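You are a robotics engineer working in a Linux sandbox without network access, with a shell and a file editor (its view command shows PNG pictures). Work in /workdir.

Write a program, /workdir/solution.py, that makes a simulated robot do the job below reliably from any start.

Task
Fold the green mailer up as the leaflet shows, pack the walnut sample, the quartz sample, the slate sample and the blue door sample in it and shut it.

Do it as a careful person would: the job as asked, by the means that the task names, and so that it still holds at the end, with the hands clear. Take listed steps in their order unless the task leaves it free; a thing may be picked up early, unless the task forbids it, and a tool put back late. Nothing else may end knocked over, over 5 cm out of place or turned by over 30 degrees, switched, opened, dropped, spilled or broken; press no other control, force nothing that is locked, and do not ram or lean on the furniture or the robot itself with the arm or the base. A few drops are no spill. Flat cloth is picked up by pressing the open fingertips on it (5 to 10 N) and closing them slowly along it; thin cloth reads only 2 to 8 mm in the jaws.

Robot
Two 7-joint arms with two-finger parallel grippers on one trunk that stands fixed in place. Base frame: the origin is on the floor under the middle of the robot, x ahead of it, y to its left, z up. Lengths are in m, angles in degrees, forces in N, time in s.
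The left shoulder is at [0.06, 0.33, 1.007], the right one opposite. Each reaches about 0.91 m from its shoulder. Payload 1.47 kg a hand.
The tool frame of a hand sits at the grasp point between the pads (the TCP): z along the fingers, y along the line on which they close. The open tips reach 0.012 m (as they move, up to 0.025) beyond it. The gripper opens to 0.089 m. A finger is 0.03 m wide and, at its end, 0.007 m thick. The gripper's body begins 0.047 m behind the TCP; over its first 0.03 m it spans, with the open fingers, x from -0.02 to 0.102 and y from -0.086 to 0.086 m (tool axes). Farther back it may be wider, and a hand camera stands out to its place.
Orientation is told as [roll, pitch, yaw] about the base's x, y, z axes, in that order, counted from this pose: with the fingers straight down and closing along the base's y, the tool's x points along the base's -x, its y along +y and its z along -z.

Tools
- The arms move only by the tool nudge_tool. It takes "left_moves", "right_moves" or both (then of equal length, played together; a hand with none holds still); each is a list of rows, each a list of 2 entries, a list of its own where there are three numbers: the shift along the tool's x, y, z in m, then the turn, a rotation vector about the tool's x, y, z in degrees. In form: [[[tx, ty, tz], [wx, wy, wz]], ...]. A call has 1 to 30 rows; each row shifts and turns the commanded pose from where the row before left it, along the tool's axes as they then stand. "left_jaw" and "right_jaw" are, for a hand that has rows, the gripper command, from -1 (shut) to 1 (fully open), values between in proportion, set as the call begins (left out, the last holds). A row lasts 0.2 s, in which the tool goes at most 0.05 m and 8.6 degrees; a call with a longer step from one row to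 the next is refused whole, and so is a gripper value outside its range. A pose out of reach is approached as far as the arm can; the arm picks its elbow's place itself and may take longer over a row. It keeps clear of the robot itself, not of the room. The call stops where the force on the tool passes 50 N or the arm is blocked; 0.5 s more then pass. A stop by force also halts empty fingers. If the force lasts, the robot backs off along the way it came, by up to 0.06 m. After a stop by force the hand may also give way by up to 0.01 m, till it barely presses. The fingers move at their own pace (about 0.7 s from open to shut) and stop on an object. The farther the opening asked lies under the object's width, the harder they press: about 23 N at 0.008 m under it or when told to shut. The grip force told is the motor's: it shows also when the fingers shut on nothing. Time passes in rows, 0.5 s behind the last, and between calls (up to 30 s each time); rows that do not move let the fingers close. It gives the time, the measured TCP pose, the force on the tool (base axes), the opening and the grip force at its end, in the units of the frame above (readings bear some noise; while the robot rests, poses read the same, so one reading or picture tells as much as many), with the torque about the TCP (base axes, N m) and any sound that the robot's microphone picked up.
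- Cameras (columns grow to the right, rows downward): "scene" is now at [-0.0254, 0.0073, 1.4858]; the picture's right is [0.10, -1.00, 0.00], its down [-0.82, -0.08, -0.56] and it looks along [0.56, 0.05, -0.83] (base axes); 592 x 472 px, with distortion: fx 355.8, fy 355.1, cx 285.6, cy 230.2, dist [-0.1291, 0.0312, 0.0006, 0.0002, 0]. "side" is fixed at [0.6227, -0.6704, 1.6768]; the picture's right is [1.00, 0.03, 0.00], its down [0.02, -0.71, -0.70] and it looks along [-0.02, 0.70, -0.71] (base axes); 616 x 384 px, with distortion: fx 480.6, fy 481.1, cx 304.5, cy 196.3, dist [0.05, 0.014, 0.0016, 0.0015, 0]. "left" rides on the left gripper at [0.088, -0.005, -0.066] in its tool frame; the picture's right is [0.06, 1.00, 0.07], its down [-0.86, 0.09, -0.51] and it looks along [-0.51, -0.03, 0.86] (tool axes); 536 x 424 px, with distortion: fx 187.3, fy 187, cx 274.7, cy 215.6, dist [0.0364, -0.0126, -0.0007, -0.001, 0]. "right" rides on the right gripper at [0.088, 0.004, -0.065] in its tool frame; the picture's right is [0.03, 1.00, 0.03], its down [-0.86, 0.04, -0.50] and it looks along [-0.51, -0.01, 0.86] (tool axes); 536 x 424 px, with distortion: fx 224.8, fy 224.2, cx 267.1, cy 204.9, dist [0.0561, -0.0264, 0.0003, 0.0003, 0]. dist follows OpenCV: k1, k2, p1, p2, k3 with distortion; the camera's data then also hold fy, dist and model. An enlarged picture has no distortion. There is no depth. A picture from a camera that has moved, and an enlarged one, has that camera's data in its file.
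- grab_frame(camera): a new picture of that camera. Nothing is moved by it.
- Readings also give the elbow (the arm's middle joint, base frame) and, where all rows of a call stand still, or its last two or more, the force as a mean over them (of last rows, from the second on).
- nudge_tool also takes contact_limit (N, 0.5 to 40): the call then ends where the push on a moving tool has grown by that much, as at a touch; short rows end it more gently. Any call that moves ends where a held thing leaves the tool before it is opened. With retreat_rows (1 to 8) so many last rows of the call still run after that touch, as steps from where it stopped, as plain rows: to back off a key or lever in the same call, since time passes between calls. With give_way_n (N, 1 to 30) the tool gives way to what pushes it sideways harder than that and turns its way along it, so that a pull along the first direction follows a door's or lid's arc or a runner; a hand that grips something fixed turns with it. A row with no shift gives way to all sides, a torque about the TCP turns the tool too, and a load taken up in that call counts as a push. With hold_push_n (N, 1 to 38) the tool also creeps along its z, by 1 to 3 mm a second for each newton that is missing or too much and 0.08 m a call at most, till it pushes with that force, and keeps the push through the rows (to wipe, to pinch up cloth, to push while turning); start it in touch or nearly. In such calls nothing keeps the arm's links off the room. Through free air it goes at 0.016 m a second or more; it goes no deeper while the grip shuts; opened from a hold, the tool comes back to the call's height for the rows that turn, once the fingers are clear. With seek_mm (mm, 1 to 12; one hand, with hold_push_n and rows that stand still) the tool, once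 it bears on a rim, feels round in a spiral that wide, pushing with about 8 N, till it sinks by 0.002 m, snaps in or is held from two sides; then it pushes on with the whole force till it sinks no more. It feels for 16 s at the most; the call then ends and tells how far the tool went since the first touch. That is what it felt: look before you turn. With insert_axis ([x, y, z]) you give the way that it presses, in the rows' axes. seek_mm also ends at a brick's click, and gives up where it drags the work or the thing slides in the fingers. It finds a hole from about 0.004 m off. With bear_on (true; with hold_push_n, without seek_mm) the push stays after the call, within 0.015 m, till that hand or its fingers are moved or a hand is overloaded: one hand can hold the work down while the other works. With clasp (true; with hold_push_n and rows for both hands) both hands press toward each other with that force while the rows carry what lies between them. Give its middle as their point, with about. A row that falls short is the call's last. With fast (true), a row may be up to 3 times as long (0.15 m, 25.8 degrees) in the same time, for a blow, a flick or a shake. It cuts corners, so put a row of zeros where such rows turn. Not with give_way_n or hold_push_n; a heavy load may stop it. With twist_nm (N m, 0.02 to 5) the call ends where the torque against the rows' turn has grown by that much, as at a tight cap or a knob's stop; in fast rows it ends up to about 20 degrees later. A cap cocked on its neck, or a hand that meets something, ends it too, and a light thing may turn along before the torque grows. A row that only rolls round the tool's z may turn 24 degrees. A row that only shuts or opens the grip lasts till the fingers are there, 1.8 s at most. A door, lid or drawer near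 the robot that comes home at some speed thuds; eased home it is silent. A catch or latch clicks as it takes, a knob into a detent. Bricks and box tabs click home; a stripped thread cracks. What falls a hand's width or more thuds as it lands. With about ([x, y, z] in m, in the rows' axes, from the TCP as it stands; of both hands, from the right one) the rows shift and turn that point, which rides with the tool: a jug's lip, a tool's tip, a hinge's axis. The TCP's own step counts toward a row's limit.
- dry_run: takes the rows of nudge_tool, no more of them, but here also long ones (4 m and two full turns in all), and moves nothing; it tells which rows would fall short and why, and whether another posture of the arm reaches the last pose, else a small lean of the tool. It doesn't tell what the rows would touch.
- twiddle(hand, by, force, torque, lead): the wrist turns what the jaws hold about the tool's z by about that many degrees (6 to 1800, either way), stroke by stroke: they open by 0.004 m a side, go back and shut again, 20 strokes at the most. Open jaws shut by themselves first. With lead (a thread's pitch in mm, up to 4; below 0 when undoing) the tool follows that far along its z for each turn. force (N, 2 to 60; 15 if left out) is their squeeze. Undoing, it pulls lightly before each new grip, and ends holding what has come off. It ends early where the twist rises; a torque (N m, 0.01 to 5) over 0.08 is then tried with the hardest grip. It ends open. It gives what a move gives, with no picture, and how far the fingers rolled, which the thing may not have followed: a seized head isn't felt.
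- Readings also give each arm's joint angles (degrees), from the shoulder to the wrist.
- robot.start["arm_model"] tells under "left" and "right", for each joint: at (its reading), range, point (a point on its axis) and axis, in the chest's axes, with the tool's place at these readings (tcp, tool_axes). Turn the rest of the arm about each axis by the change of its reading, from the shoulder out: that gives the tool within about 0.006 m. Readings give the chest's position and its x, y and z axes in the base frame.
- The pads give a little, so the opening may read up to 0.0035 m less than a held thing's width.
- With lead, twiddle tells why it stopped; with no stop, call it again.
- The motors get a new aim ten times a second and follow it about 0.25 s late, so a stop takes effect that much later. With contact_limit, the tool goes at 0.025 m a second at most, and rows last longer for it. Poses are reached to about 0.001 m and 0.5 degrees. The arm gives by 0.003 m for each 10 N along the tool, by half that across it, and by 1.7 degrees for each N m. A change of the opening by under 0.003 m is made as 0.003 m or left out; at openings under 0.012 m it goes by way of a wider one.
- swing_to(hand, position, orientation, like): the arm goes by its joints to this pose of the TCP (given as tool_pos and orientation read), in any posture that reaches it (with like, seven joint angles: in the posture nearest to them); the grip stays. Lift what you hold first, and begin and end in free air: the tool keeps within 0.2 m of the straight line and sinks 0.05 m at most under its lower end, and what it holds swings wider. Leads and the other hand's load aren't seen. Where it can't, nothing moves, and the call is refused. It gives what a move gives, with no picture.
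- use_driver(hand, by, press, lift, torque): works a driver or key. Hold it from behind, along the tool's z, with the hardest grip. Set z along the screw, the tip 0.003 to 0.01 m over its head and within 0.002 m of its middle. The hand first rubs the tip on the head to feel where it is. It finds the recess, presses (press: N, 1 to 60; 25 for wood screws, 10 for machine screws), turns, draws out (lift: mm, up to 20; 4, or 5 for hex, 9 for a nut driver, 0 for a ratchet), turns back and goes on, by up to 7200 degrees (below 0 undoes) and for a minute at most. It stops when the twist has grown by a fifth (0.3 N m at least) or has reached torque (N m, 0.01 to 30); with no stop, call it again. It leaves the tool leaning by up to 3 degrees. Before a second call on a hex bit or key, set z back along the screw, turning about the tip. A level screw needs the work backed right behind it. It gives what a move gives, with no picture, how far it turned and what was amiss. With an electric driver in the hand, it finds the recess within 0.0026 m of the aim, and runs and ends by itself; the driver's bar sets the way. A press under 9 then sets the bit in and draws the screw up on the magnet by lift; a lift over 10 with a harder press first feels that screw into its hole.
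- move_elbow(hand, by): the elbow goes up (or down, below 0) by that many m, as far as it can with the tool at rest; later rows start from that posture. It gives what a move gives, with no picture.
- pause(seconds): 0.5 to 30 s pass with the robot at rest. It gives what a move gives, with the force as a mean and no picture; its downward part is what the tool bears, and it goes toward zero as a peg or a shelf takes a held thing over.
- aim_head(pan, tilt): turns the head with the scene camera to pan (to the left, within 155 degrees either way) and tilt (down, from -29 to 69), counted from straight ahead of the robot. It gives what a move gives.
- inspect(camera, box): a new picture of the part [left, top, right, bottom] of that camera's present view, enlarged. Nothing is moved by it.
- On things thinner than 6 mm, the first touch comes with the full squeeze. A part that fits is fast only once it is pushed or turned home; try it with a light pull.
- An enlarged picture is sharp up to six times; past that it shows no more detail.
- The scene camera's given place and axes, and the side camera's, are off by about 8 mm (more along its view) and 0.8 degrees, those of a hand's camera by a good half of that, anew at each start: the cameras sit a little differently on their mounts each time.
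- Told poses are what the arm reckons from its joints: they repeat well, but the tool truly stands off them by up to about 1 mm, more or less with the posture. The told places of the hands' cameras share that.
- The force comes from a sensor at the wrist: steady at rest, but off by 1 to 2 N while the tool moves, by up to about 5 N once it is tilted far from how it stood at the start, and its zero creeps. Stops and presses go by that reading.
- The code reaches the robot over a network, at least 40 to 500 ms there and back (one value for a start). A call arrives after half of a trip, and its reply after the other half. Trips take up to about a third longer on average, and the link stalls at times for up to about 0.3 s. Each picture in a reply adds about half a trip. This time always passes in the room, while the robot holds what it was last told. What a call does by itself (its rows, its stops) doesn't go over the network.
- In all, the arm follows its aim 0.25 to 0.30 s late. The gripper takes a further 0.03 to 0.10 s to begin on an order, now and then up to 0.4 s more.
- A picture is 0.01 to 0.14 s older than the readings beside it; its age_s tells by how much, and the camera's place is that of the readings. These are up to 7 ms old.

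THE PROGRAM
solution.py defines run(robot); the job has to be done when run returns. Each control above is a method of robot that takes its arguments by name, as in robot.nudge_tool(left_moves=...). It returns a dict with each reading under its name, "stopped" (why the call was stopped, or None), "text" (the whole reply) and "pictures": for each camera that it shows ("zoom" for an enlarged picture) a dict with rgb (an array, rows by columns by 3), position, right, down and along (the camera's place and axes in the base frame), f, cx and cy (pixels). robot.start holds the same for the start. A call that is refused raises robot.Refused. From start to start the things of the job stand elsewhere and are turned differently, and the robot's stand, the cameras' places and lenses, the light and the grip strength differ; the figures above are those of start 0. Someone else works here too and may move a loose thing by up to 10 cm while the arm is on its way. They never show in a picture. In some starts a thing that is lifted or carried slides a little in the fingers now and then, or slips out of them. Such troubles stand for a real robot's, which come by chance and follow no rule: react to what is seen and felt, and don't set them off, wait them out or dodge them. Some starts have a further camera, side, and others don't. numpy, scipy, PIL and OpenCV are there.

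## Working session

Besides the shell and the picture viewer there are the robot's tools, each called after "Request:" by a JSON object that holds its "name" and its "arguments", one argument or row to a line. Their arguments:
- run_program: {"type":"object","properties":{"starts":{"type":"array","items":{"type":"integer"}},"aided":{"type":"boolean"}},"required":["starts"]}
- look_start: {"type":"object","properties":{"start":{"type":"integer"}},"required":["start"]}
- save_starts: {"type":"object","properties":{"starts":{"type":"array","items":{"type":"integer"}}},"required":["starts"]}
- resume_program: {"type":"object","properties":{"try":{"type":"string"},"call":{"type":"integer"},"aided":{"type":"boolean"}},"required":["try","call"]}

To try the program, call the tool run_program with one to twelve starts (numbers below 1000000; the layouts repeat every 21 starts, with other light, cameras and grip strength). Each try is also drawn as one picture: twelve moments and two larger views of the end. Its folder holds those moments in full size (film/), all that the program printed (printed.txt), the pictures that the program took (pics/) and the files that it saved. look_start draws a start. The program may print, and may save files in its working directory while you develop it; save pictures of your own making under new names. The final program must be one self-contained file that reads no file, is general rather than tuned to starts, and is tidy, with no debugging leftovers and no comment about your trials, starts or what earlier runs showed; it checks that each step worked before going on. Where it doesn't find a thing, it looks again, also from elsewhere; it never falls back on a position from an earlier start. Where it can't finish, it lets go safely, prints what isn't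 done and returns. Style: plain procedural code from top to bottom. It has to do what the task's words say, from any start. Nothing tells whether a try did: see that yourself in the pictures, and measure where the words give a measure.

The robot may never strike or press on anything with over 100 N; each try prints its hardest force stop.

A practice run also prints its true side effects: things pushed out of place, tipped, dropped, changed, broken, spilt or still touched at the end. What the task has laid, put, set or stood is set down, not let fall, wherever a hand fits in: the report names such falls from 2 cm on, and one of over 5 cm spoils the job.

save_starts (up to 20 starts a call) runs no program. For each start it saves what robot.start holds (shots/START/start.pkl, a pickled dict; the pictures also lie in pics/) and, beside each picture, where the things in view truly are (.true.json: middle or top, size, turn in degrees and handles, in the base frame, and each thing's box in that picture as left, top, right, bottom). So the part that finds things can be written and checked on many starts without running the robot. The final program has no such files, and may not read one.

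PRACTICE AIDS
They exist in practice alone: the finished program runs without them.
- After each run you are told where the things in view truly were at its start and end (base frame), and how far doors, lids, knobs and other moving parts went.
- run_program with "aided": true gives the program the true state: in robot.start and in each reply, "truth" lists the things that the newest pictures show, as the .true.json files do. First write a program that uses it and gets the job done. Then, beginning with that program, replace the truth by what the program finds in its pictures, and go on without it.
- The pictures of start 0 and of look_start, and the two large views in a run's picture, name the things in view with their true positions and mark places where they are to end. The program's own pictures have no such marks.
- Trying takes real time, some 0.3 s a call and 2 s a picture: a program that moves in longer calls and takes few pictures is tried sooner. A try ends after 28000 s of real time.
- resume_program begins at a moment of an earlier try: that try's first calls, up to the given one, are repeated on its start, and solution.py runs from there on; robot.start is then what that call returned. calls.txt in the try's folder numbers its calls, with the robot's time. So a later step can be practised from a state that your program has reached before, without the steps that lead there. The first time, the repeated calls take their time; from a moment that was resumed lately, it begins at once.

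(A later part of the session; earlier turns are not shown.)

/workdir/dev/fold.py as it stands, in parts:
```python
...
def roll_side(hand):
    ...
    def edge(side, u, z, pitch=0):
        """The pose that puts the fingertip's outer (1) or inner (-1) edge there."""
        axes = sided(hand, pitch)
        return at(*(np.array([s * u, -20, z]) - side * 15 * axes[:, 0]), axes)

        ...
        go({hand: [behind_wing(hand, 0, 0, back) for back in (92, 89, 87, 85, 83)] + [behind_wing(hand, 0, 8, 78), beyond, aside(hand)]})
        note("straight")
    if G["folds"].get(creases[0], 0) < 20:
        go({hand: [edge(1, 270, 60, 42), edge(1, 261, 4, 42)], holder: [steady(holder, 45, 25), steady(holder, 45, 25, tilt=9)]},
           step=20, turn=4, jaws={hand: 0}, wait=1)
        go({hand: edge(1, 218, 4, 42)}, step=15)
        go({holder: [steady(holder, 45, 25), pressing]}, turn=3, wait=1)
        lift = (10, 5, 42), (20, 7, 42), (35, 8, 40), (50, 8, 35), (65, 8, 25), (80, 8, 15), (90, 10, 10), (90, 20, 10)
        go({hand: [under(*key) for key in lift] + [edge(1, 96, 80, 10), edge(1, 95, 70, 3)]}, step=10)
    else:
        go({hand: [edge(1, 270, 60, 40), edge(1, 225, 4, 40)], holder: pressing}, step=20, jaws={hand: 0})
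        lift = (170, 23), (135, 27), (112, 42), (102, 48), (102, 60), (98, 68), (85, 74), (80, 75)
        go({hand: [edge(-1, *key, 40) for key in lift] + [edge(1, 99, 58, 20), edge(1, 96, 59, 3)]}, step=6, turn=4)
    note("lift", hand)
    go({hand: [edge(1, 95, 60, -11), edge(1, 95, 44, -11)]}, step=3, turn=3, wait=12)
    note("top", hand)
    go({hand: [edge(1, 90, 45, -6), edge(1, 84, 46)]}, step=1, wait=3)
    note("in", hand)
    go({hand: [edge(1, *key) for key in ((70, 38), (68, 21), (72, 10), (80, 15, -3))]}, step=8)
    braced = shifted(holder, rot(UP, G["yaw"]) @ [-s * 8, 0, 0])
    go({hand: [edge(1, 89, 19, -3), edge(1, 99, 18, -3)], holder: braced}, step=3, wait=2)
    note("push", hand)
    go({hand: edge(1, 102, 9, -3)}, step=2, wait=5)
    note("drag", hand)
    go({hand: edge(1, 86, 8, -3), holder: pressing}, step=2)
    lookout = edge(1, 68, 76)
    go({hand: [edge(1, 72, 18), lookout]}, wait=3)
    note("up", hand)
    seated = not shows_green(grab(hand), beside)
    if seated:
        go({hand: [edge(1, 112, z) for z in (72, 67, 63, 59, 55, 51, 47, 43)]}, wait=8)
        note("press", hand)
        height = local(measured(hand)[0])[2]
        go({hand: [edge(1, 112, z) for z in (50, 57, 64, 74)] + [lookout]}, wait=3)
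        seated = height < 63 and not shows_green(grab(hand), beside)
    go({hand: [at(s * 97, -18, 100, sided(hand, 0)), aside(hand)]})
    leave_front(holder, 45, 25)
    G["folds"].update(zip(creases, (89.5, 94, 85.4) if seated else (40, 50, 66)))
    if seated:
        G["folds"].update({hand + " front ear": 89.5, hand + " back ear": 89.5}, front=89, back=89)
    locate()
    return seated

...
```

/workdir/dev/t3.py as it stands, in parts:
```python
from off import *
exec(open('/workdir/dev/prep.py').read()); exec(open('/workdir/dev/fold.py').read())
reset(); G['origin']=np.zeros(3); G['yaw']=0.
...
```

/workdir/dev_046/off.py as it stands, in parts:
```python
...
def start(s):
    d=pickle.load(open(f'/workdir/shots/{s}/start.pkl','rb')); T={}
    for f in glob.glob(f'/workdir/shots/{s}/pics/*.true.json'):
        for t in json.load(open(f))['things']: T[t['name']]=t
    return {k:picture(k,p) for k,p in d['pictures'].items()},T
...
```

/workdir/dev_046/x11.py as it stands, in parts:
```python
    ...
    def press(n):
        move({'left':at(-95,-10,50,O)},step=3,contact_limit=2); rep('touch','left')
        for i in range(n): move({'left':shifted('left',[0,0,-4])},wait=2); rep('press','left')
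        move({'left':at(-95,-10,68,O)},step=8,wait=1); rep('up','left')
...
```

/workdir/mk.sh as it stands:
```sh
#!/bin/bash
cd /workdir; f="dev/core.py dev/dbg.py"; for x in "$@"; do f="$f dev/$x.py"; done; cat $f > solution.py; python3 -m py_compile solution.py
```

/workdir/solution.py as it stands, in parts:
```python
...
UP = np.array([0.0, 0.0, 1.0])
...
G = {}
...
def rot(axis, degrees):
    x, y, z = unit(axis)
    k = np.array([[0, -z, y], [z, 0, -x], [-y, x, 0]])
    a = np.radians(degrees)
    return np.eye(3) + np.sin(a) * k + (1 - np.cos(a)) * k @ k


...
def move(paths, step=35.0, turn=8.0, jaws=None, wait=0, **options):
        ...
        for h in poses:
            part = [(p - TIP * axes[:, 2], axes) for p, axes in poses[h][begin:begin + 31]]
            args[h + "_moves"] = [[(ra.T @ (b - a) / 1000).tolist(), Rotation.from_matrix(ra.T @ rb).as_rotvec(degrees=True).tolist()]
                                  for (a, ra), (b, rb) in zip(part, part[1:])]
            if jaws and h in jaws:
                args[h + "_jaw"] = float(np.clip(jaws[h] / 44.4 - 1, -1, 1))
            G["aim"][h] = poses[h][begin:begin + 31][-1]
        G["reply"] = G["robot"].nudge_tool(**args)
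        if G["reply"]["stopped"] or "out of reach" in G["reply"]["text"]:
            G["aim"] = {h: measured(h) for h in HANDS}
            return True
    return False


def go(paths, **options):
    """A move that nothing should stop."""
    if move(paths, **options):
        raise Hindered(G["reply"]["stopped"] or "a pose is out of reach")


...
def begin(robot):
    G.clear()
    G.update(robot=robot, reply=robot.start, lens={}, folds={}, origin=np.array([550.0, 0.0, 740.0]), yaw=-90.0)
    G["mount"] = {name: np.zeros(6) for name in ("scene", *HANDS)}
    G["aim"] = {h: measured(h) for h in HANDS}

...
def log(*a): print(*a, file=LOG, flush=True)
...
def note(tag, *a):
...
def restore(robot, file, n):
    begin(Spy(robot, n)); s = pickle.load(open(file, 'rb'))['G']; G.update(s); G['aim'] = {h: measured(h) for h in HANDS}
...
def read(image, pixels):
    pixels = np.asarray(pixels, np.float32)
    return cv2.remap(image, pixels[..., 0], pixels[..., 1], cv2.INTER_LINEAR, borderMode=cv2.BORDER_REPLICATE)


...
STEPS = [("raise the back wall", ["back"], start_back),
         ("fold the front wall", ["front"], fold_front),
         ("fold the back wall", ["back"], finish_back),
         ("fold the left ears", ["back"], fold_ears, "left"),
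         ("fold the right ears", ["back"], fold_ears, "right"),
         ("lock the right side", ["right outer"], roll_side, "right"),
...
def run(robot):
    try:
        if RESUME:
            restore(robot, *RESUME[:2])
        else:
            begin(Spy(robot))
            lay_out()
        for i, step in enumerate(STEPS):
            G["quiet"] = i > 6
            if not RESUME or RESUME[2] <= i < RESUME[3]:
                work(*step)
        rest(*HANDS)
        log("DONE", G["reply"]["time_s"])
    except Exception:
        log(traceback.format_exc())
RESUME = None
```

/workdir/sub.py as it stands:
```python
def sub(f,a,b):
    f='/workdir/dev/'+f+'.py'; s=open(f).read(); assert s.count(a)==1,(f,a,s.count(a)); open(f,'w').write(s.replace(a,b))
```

```bash
cd /workdir
cat > rs <<'E'
#!/usr/bin/env python3
# rs N RUN [RUN..] -> solution.py for resumes at any "==" line of these runs, N steps on;  rs -> full run
import sys,os,glob
os.chdir('/workdir'); os.system('./mk.sh model see prep fold main')
if len(sys.argv)>1:
    T={}
    for r in sys.argv[2:]:
        for d in glob.glob(f'/workdir/runs/{r}*'):
            for l in open(d+'/log.txt'):
                if l.startswith('=='):
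                    w=l.split(); T[float(w[-1])]=(f'{d}/{int(w[-2]):04d}_state.pkl',int(w[-2]),' '.join(w[1:-2]),int(sys.argv[1]))
    open('solution.py','a').write(f'RESUME = {T!r}\n')
E
python3 - <<'E'
from sub import sub
sub('main','''        if RESUME:
            restore(robot, *RESUME[:2])
''','''        if RESUME:
            R = RESUME[min(RESUME, key=lambda t: abs(t - robot.start["time_s"]))]
            restore(robot, *R[:2]); log(R[0], robot.start["time_s"])
            first = [s[0] for s in STEPS].index(R[2])
''')
sub('main','RESUME[2] <= i < RESUME[3]','first <= i < first + R[3]')
sub('core','''        if G["reply"]["stopped"] or "out of reach"''','''        G["click"] |= "heard: click" in G["reply"]["text"]
        if G["reply"]["stopped"] or "out of reach"''')
sub('core','lens={}, folds={},','lens={}, folds={}, click=False,')
sub('fold','''edge(1, 96, 80, 10), edge(1, 95, 70, 3)]}, step=10)
''','''edge(1, 96, 80, 10), edge(1, 95, 70, 3)]}, step=10)
        note("lift", hand)
        go({hand: [edge(1, 95, 60, -11), edge(1, 95, 44, -11)]}, step=3, turn=3, wait=12)
        note("top", hand)
        go({hand: [edge(1, 90, 45, -6), edge(1, 84, 46)]}, step=1, wait=3)
''')
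a=open('dev/fold.py').read()
i=a.index('''    note("lift", hand)
    go({hand: [edge(1, 95, 60, -11)''',a.index('lift = (170, 23)')); j=a.index('''    lookout = edge(1, 68, 76)''')
a=a[:i]+'''        note("lift", hand)
        go({hand: edge(1, 84, 50)}, step=2)
    note("in", hand)
    go({hand: [edge(1, *key) for key in ((70, 38), (67, 21), (72, 8))]}, step=5, contact_limit=25)
    note("roll", hand)
    G["click"] = False
    for depth in (12, 16, 20, 24):
        if not G["click"]:
            braced = pressing[0] + rot(UP, G["yaw"]) @ [-s * depth, 0, 0], pressing[1]
            go({hand: [edge(1, *key, -3) for key in ((80, 11), (90, 15), (91 + depth, 15))], holder: [pressing, pressing, braced]}, step=3, wait=2)
            note("push", hand)
            go({hand: edge(1, 93 + depth, 3, -3)}, step=2, wait=4)
            note("drag", hand)
            go({hand: edge(1, 86, 6, -3), holder: pressing}, step=2)
'''+a[j:]
a=a.replace('seated = height < 63 and not','seated = height < (63 if G["click"] else 61) and not')
open('dev/fold.py','w').write(a)
E
./rs 1 055; sed -n '/^def roll_side/,/^# ----/p' solution.py | sed -n '26,75p'; tail -c 300 solution.py
```

```text
    if G["folds"].get(creases[0], 0) < 20:
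        go({hand: [edge(1, 270, 60, 42), edge(1, 261, 4, 42)], holder: [steady(holder, 45, 25), steady(holder, 45, 25, tilt=9)]},
           step=20, turn=4, jaws={hand: 0}, wait=1)
        go({hand: edge(1, 218, 4, 42)}, step=15)
        go({holder: [steady(holder, 45, 25), pressing]}, turn=3, wait=1)
        lift = (10, 5, 42), (20, 7, 42), (35, 8, 40), (50, 8, 35), (65, 8, 25), (80, 8, 15), (90, 10, 10), (90, 20, 10)
        go({hand: [under(*key) for key in lift] + [edge(1, 96, 80, 10), edge(1, 95, 70, 3)]}, step=10)
        note("lift", hand)
        go({hand: [edge(1, 95, 60, -11), edge(1, 95, 44, -11)]}, step=3, turn=3, wait=12)
        note("top", hand)
        go({hand: [edge(1, 90, 45, -6), edge(1, 84, 46)]}, step=1, wait=3)
    else:
        go({hand: [edge(1, 270, 60, 40), edge(1, 225, 4, 40)], holder: pressing}, step=20, jaws={hand: 0})
        lift = (170, 23), (135, 27), (112, 42), (102, 48), (102, 60), (98, 68), (85, 74), (80, 75)
        go({hand: [edge(-1, *key, 40) for key in lift] + [edge(1, 99, 58, 20), edge(1, 96, 59, 3)]}, step=6, turn=4)
        note("lift", hand)
        go({hand: edge(1, 84, 50)}, step=2)
    note("in", hand)
    go({hand: [edge(1, *key) for key in ((70, 38), (67, 21), (72, 8))]}, step=5, contact_limit=25)
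    note("roll", hand)
    G["click"] = False
    for depth in (12, 16, 20, 24):
        if not G["click"]:
            braced = pressing[0] + rot(UP, G["yaw"]) @ [-s * depth, 0, 0], pressing[1]
            go({hand: [edge(1, *key, -3) for key in ((80, 11), (90, 15), (91 + depth, 15))], holder: [pressing, pressing, braced]}, step=3, wait=2)
            note("push", hand)
            go({hand: edge(1, 93 + depth, 3, -3)}, step=2, wait=4)
            note("drag", hand)
            go({hand: edge(1, 86, 6, -3), holder: pressing}, step=2)
    lookout = edge(1, 68, 76)
    go({hand: [edge(1, 72, 18), lookout]}, wait=3)
    note("up", hand)
    seated = not shows_green(grab(hand), beside)
    if seated:
        go({hand: [edge(1, 112, z) for z in (72, 67, 63, 59, 55, 51, 47, 43)]}, wait=8)
        note("press", hand)
        height = local(measured(hand)[0])[2]
        go({hand: [edge(1, 112, z) for z in (50, 57, 64, 74)] + [lookout]}, wait=3)
        seated = height < (63 if G["click"] else 61) and not shows_green(grab(hand), beside)
    go({hand: [at(s * 97, -18, 100, sided(hand, 0)), aside(hand)]})
    leave_front(holder, 45, 25)
    G["folds"].update(zip(creases, (89.5, 94, 85.4) if seated else (40, 50, 66)))
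    if seated:
        G["folds"].update({hand + " front ear": 89.5, hand + " back ear": 89.5}, front=89, back=89)
    locate()
    return seated


# ---------------------------------------------------------------- packing
orkdir/runs/055_start3/0378_state.pkl', 378, 'fold the right wing', 1), 821.6: ('/workdir/runs/055_start3/0390_state.pkl', 390, 'shut the lid', 1), 853.0: ('/workdir/runs/055_start3/0414_state.pkl', 414, 'shut the lid', 1), 866.6: ('/workdir/runs/055_start3/0422_state.pkl', 422, 'shut the lid', 1)}
```

```bash
cd /workdir && python3 - <<'E'
from sub import sub
sub('fold','''        note("lift", hand)
        go({hand: [edge(1, 95, 60, -11), edge(1, 95, 44, -11)]}, step=3, turn=3, wait=12)
        note("top", hand)
        go({hand: [edge(1, 90, 45, -6), edge(1, 84, 46)]}, step=1, wait=3)
''','')
sub('fold','''        note("lift", hand)
        go({hand: edge(1, 84, 50)}, step=2)
''','''    note("lift", hand)
    if G["folds"].get(creases[1]):
        go({hand: edge(1, 84, 50)}, step=2)
    else:
        go({hand: [edge(1, 95, 60, -11), edge(1, 95, 44, -11)]}, step=3, turn=3, wait=12)
        G["folds"][creases[1]] = 50
        note("top", hand)
        go({hand: [edge(1, 90, 45, -6), edge(1, 84, 46)]}, step=1, wait=3)
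''')
E
./rs 1 055
```

```text
(no output)
```

Request:
{"name": "resume_program", "arguments": {
  "try": "055_start1",
  "call": 251,
  "aided": true
}}

```text
start 1: the program ran to its end; ended at 643 s after 26 calls; force stops 0; side effects: none; picture: runs/056_start1/film.png
truly, at the start (base frame, m): green mailer middle [0.645, 0.284, 0.745], turned 23.0 degrees; walnut sample middle [0.662, -0.016, 0.751], turned -150.0 degrees; green mailer inside top [0.644, 0.288, 0.746], turned 23.0 degrees; quartz sample middle [0.433, 0.505, 0.751], turned 84.0 degrees; slate sample middle [0.681, 0.618, 0.751], turned 174.0 degrees; blue door sample middle [0.773, -0.107, 0.751], turned 28.0 degrees; green mailer left lid wing middle [0.483, 0.389, 0.745], turned to 0.0 degrees (shut 90.0, open 0.0); green mailer tuck flap middle [0.553, 0.5, 0.745], turned to -0.0 degrees (shut 90.0, open 0.0); green mailer lid middle [0.583, 0.431, 0.745], turned to -0.0 degrees (shut 90.0, open 0.0); green mailer left back ear middle [0.506, 0.311, 0.745], turned to 0.0 degrees (shut 90.0, open 0.0); green mailer back wall middle [0.614, 0.359, 0.745], turned to -0.0 degrees (shut 90.0, open 0.0); green mailer right lid wing middle [0.682, 0.474, 0.745], turned to 0.0 degrees (shut 90.0, open 0.0); green mailer left outer wall middle [0.528, 0.234, 0.745], turned to -0.0 degrees (shut 90.0, open 0.0); green mailer left wall top middle [0.498, 0.222, 0.745], turned to -0.0 degrees (shut 90.0, open 0.0); green mailer left inner wall middle [0.469, 0.209, 0.745], turned to -0.0 degrees (shut 90.0, open 0.0); green mailer right back ear middle [0.722, 0.403, 0.745], turned to 0.0 degrees (shut 90.0, open 0.0)
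truly, at the end (base frame, m): green mailer middle [0.575, 0.046, 0.745], turned -91.0 degrees; walnut sample middle [0.662, -0.36, 0.751], turned -132.0 degrees; green mailer inside top [0.579, 0.046, 0.746], turned -91.0 degrees; quartz sample middle [0.433, 0.505, 0.751], turned 84.0 degrees; slate sample middle [0.681, 0.618, 0.751], turned 174.0 degrees; blue door sample middle [0.729, -0.25, 0.751], turned 27.0 degrees
truly, parts that move: green mailer left lid wing turns from 90 (shut) to 0 (open) degrees: 0 at the start, 0 to 1.4 on the way, 1.3 at the end; green mailer tuck flap turns from 90 (shut) to 0 (open) degrees: -0 at the start, -0 to 2.3 on the way, 1.2 at the end; green mailer lid turns from 90 (shut) to 0 (open) degrees: -0 at the start, -0 to 11.5 on the way, 1 at the end; green mailer left back ear turns from 90 (shut) to 0 (open) degrees: 0 at the start, -23.4 to 140.7 on the way, 90.1 at the end; green mailer back wall turns from 90 (shut) to 0 (open) degrees: -0 at the start, -0.1 to 146.5 on the way, 89.4 at the end; green mailer right lid wing turns from 90 (shut) to 0 (open) degrees: 0 at the start, 0 to 5.5 on the way, 1.4 at the end; green mailer left outer wall turns from 90 (shut) to 0 (open) degrees: -0 at the start, -0 to 90.5 on the way, 89.5 at the end; green mailer left wall top turns from 90 (shut) to 0 (open) degrees: -0 at the start, -0 to 99.9 on the way, 94.1 at the end
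```

Request:
{"name": "resume_program", "arguments": {
  "try": "055_start0",
  "call": 257,
  "aided": true
}}

```text
start 0: the program ran to its end; ended at 628 s after 27 calls; force stops 0; side effects: none; picture: runs/057_start0/film.png
truly, at the start (base frame, m): green mailer middle [0.51, 0.157, 0.746], turned -84.0 degrees; walnut sample middle [0.625, 0.413, 0.752], turned -129.0 degrees; green mailer inside top [0.514, 0.157, 0.747], turned -84.0 degrees; quartz sample middle [0.732, -0.159, 0.752], turned -62.0 degrees; slate sample middle [0.794, -0.055, 0.752], turned 124.0 degrees; blue door sample middle [0.599, 0.499, 0.752], turned 50.0 degrees; green mailer left inner wall middle [0.491, 0.347, 0.746], turned to 0.0 degrees (shut 90.0, open 0.0); green mailer left wall top middle [0.494, 0.316, 0.746], turned to -0.0 degrees (shut 90.0, open 0.0); green mailer left outer wall middle [0.497, 0.284, 0.746], turned to -0.0 degrees (shut 90.0, open 0.0); green mailer left back ear middle [0.577, 0.281, 0.746], turned to 0.0 degrees (shut 90.0, open 0.0); green mailer left front ear middle [0.42, 0.266, 0.746], turned to -0.0 degrees (shut 90.0, open 0.0); green mailer left lid wing middle [0.658, 0.28, 0.746], turned to 0.0 degrees (shut 90.0, open 0.0); green mailer back wall middle [0.59, 0.165, 0.746], turned to -0.0 degrees (shut 90.0, open 0.0); green mailer front wall middle [0.43, 0.149, 0.746], turned to -0.0 degrees (shut 90.0, open 0.0); green mailer lid middle [0.669, 0.173, 0.746], turned to -0.0 degrees (shut 90.0, open 0.0)
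truly, at the end (base frame, m): green mailer middle [0.576, 0.03, 0.746], turned -91.0 degrees; walnut sample middle [0.672, 0.39, 0.752], turned -129.0 degrees; green mailer inside top [0.58, 0.03, 0.747], turned -91.0 degrees; quartz sample middle [0.733, -0.27, 0.752], turned -23.0 degrees; slate sample middle [0.686, -0.366, 0.752], turned 126.0 degrees; blue door sample middle [0.599, 0.499, 0.752], turned 50.0 degrees
truly, parts that move: green mailer left inner wall turns from 90 (shut) to 0 (open) degrees: 0 at the start, 0 to 0.7 on the way, 0.6 at the end; green mailer left wall top turns from 90 (shut) to 0 (open) degrees: -0 at the start, -0 to 0.8 on the way, 0.7 at the end; green mailer left outer wall turns from 90 (shut) to 0 (open) degrees: -0 at the start, -0 to 7.8 on the way, 0.3 at the end; green mailer left back ear turns from 90 (shut) to 0 (open) degrees: 0 at the start, -24.4 to 142.3 on the way, 79.2 at the end; green mailer left front ear turns from 90 (shut) to 0 (open) degrees: -0 at the start, -26.3 to 144.4 on the way, 80.2 at the end; green mailer left lid wing turns from 90 (shut) to 0 (open) degrees: 0 at the start, 0 to 1.2 on the way, 1.1 at the end; green mailer back wall turns from 90 (shut) to 0 (open) degrees: -0 at the start, -0.3 to 146.9 on the way, 88.5 at the end; green mailer front wall turns from 90 (shut) to 0 (open) degrees: -0 at the start, -2.8 to 145.9 on the way, 89.8 at the end
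```

```bash
cd /workdir; for r in $(ls runs | tail -2); do ./lg $r . 190 | grep -vE "^green|pinch" | sed 's/F=90 //; s/Rfe=89 Rin=85 Rout=90 Rtop=94//'; done
```

```text
runs/056_start1
/workdir/runs/055_start1/0251_state.pkl 578.2
== lock the left side 251 578.2
#258 lift l -78.8,-20.3,72.3 e 1.3,-0.3,1.6 F 0.6,0.4,2.4 Lfe=90 Lin=12 Lout=90 Ltop=61  |-1.0,2.4,0.4,-0.2
#259 top l -77.0,-18.7,55.5 e 3.3,1.3,14.4 F -0.6,-6.5,24.6 Lbe=89 Lfe=89 Lin=11 Lout=88 Ltop=100  |-1.0,2.4,0.4,-0.2
#260 in l -66.9,-19.4,49.0 e 2.1,0.6,3.0 F 2.2,1.4,4.3 Lbe=89 Lfe=89 Lin=36 Lout=88 Ltop=99  |-1.0,2.4,0.4,-0.2
#261 roll l -56.3,-21.3,8.3 e 0.7,-1.3,0.3 F 1.4,0.6,0.8 Lbe=89 Lfe=89 Lin=60 Lout=89 Ltop=98  |-1.0,2.4,0.4,-0.2
#262 push l -76.9,-23.2,16.2 e 11.1,-3.2,2.0 F 13.5,-1.8,0.8 F=89 Lbe=90 Lfe=90 Lin=109 Lout=90 Ltop=71  |-1.7,0.7,0.4,0.7
   [263 nudge_tool] heard: click
#263 drag l -76.6,-20.1,9.0 e 13.5,-0.1,6.8 F 15.4,-0.6,7.0 F=89 Lbe=89 Lfe=89 Lin=99 Lout=90 Ltop=81  |-1.4,0.7,0.4,0.6
#265 up l -52.1,-21.0,76.2 e 0.9,-1.0,0.2 F 0.3,0.4,0.5 Lfe=89 Lin=97 Lout=90 Ltop=82  |-1.4,1.2,0.4,0.4
#267 press l -95.0,-19.3,60.5 e 2.0,0.7,17.5 F -3.8,-11.7,29.5 Lbe=90 Lfe=90 Lin=85 Lout=90 Ltop=94  |-1.1,1.4,0.4,0.3
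#275 locate 0.95 575,45,743 -90.8 Lfe=89 Lin=85 Lout=90 Ltop=94  |-0.8,0.1,0.4,0.2
DONE 642.5
runs/057_start0
/workdir/runs/055_start0/0257_state.pkl 561.5
== lock the right side 257 561.5
#263 straight B=86 Lbe=79 Lfe=80 Rfe=86 |2.1,0.2,0.8,-0.2
#266 lift r 80.4,-20.3,62.8 e -0.6,-0.3,3.1 F 1.1,0.3,4.0 Lbe=79 Lfe=80 Rbe=90 Rfe=90 Rin=58 Rout=90 Rtop=80 |1.8,0.9,0.8,-0.1
#267 in r 66.7,-21.1,51.5 e -2.3,-1.1,1.5 F -0.8,0.6,2.8 Lbe=79 Lfe=80 Rbe=88 Rfe=89 Rin=72 Rout=84 Rtop=59 |1.8,0.9,0.8,-0.1
#268 roll r 56.6,-21.1,8.9 e -0.4,-1.1,0.9 F -0.4,0.3,-0.1 B=85 Lbe=79 Lfe=80 Rbe=89 Rfe=89 Rin=82 Rout=88 Rtop=76 |2.1,1.0,0.8,-0.2
#269 push r 77.6,-23.5,16.6 e -10.5,-3.5,2.4 F -11.9,-1.7,-0.3 B=85 F=89 Lbe=79 Lfe=80 Rbe=90 Rfe=90 Rin=109 Rout=90 Rtop=71 |2.2,0.2,0.8,-1.2
   [270 nudge_tool] heard: click
#270 drag r 77.5,-21.5,9.8 e -12.5,-1.5,7.6 F -12.3,-1.0,7.0 B=88 F=89 Lbe=79 Lfe=80 Rbe=89 Rfe=89 Rin=99 Rout=90 Rtop=82 |1.7,0.4,0.8,-1.0
#272 up r 52.5,-21.0,76.8 e -0.5,-1.0,0.8 F 0.3,0.0,0.0 Lbe=79 Lfe=80 Rbe=89 Rfe=89 Rin=97 Rout=90 Rtop=82 |1.7,0.7,0.8,-1.1
#274 press r 94.9,-19.9,60.2 e -2.1,0.1,17.2 F 4.2,-12.1,28.1 Lbe=79 Lfe=80 Rbe=90 Rfe=90 Rin=85 Rout=90 Rtop=94 |1.6,1.4,0.8,-0.5
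#282 locate 0.97 576,31,744 -91.4 Lfe=80  |1.1,-0.2,0.8,0.2
DONE 628.1
```

```bash
cd /workdir && ./lg 055_start7 "pack the" 170 | grep -vE "^green|pinch| q " | sed 's/Lin=.*Ltop=7.//' | awk '!/ lid [lr] / || NR%3==0' | head -70
```

```text
runs/055_start7
== pack the samples 275 693.0
#279 sample scene 0.85 710,-329 -12.0 b 2,-2 0
#280 sample scene 0.83 674,312 -48.0 s 1,0 0
#282 sample scene 0.73 732,410 39.0 w 1,-0 -1
#285 sample right 0.86 712,-330 -12.0 b -0,-1 0
#290 locate 0.96 580,-18,745 -91.0 |-0.3,-0.5,0.3,0.3
#292 down r 35.3,26.8,10.5 e 0.0,0.0,0.0 F 0.2,0.0,0.7 w59.9 Lin=107 |-0.3,-0.5,0.3,0.3
#297 locate 0.96 580,-19,745 -91.0 |-0.1,-0.6,0.3,-0.0
inside [((0.87), '35,27,3', 16), ((0.67), '39,26,19', 16), ((0.25), '35,18,3', 40), ((0.0), '50,-20,3', 16), ((0.0), '-24,24,3', 16), ((0.0), '73,22,3', 16)] 1
#303 sample scene 0.83 674,312 -48.0 s 1,0 0
#305 sample scene 0.73 732,410 39.0 w 1,-0 -1
#308 sample left 0.79 675,312 -48.0 s -0,0 0
#314 locate 0.97 580,-19,745 -91.0  |-0.3,-0.2,0.3,-0.0
#316 down l -33.9,26.5,10.1 e 0.0,0.0,0.0 F 1.9,-0.2,-0.4 w59.9  |-0.5,-0.1,0.3,0.2
#321 locate 0.97 579,-17,745 -91.2 |-0.2,-0.2,0.3,0.2
inside [((0.86), '-34,25,3', 16), ((0.83), '37,27,3', 16), ((0.66), '32,23,19', 16), ((0.65), '-36,21,19', 16), ((0.34), '-33,29,3', 40), ((0.31), '28,30,3', 40)] 2
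#328 sample scene 0.73 732,410 39.0 w 1,-0 -1
#331 sample left 0.66 734,409 39.0 w -1,1 -1
#336 locate 0.97 579,-17,745 -91.2  |-0.4,-0.6,0.3,-0.1
#338 down l 35.3,-20.5,5.5 e 0.0,0.0,0.0 F 0.5,0.4,0.5 w59.9 Lin=106 |-0.2,-0.6,0.3,0.2
#343 locate 0.97 579,-18,745 -91.1 |-0.8,-0.1,0.3,0.1
inside [((0.88), '35,-20,3', 16), ((0.86), '-33,25,3', 16), ((0.85), '38,27,3', 16), ((0.79), '28,-20,19', 16), ((0.67), '32,23,19', 16), ((0.67), '-37,21,19', 16)] 3
#357 locate 0.96 579,-18,745 -91.1 |-0.6,-0.5,0.3,0.1
#359 down r -34.8,-19.8,8.0 e 0.0,0.0,0.0 F 0.2,-0.6,0.6 w60.5  |-0.7,-0.5,0.3,-0.2
#364 locate 0.97 579,-18,745 -91.1 |-0.7,-0.1,0.3,0.1
inside [((0.92), '36,-20,3', 16), ((0.9), '-36,-20,3', 16), ((0.89), '37,26,3', 16), ((0.84), '-33,25,3', 16), ((0.79), '-28,-21,19', 16), ((0.72), '-26,20,19', 16)] 4
#370 sample scene 0.19 699,-717 -45.0 b -94,662 -46
#371 sample scene 0.18 433,-239 -15.0 w 125,185 -76
#375 sample scene 0.19 434,-236 -15.0 w 124,182 -76
#376 sample scene 0.17 904,-215 63.0 b -299,160 26
#377 sample scene 0.15 792,109 -69.0 s -187,-93 -22
#380 sample scene 0.19 449,-187 -6.0 w 109,133 -85
#381 sample scene 0.18 488,-104 84.0 w 70,50 5
#382 sample scene 0.18 859,-239 84.0 b -254,184 5
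== fold the tuck 384 975.0
#389 tuck l -65.6,52.4,187.4 e 0.4,-0.8,1.3 F 1.2,0.7,-0.7 w3.2 |-0.8,0.2,0.3,-0.1
#391 T120 l -65.3,29.8,146.2 e 0.7,0.1,0.1 F 2.0,-0.1,-1.5 w3.2 r 29.7,-50.0,34.9 e -0.3,1.4,6.9 F 1.8,-2.3,9.6 w3.2 Ltop=70 lid=2 T=119 |-1.0,1.7,0.3,-0.6
#400 locate 0.91 579,-18,745 -91.3 lid:2 T:65 Ltop=66 |-0.1,0.1,0.3,0.1
== fold the left wing 400 1017.9
#406 left wing l -59.3,35.4,119.1 e 1.0,-0.2,0.5 F 0.2,-0.6,-0.4 r 30.7,-49.8,35.7 e 0.7,1.6,7.7 F 2.3,-2.8,12.1 w3.2 Lwg=147 Ltop=66 lid=-4 T=65 |-0.4,1.7,0.3,-0.3
#412 locate 0.90 579,-18,745 -91.4 lid:-2 T:65 Lwg:86 Lwg=84 Ltop=66 |-0.5,-0.4,0.3,-0.1
== fold the right wing 412 1052.2
#418 right wing l -28.7,-48.8,35.3 e 1.3,2.6,7.3 F -1.5,-2.4,11.2 w3.2 r 60.5,35.3,119.4 e 0.2,-0.4,0.8 F 1.9,-1.6,0.7 Lin=83 Ltop=66 lid=-3 Rwg=144 T=65 |-0.1,2.7,0.3,0.
#424 locate 0.89 580,-17,745 -91.4 lid:-2 T:64 Rwg:83 Lwg=84 Ltop=66 Rwg=83 |-0.4,-0.3,0.3,-0.1
== shut the lid 424 1087.2
#427 lid r 0.9,35.2,154.6 e 0.9,-0.9,0.5 F -0.1,-0.6,1.6 w45.1 Lin=82 Lwg=84 Ltop=66 lid=3 Rwg=83 T=89 |-0.4,-0.3,0.3,0.3
#430 lid r 1.6,7.1,127.4 e 1.6,1.5,4.3 F 1.2,0.8,5.2 w46.4 Lin=82 Lwg=84 Ltop=66 lid=16 Rwg=83 T=106 |-0.4,-0.3,0.3,0.3
#433 lid r 1.0,-5.5,104.7 e 1.0,4.3,8.1 F 0.1,3.1,8.7 w46.7 Lin=82 Lwg=88 Ltop=67 lid=33 Rwg=85 T=115 |-0.4,-0.3,0.3,0.3
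#436 lid r 1.0,-19.9,80.1 e 1.0,1.0,2.1 F -1.2,1.6,3.1 w46.4 Lin=81 Lwg=105 Ltop=67 lid=57 Rwg=88 T=115 |-0.0,-2.3,0.3,-0.1
   [439 nudge_tool] stopped in row 1 (right hand): the held thing left the tool
#442 lid r -0.4,-22.8,66.0 e -0.4,2.9,8.0 F 1.9,-3.6,13.4 w48.9 Lwg=107 Ltop=74 lid=81 Rwg=89 T=97 |-0.8,2.4,0.3,-0.1
   [443 nudge_tool] stopped in row 4 (right hand): the held thing left the tool
#445 home r -0.3,-37.8,56.8 e -0.3,0.2,1.8 F 1.0,-1.6,4.5 Lwg=108 Ltop=76 lid=92 Rwg=89 T=88 |-0.5,2.4,0.3,0.3
#448 check r 209.7,0.1,99.8 e -0.3,0.1,-0.2 F 0.1,-0.2,0.5 w88.3 Ltop=76 lid=92 Rwg=89 T=88 |-0.5,2.4,0.3,-0.1
#449 locate 0.96 582,-17,745 -91.4 Ltop=76 lid=92 Rwg=89 T=88 |-0.0,0.3,0.3,-0.1
#450 locate 1.00 582,-17,745 -91.4 lid:90 Ltop=76 lid=92 Rwg=89 T=88 |-0.0,0.3,0.3,-0.1
#451 later r 210.1,-2.1,99.8 e -0.3,0.1,-0.2 F 0.0,-0.1,0.4 w88.3 Ltop=76 lid=92 Rwg=89 T=88 |-0.0,0.3,0.3,-0.1
DONE 1174.3
```

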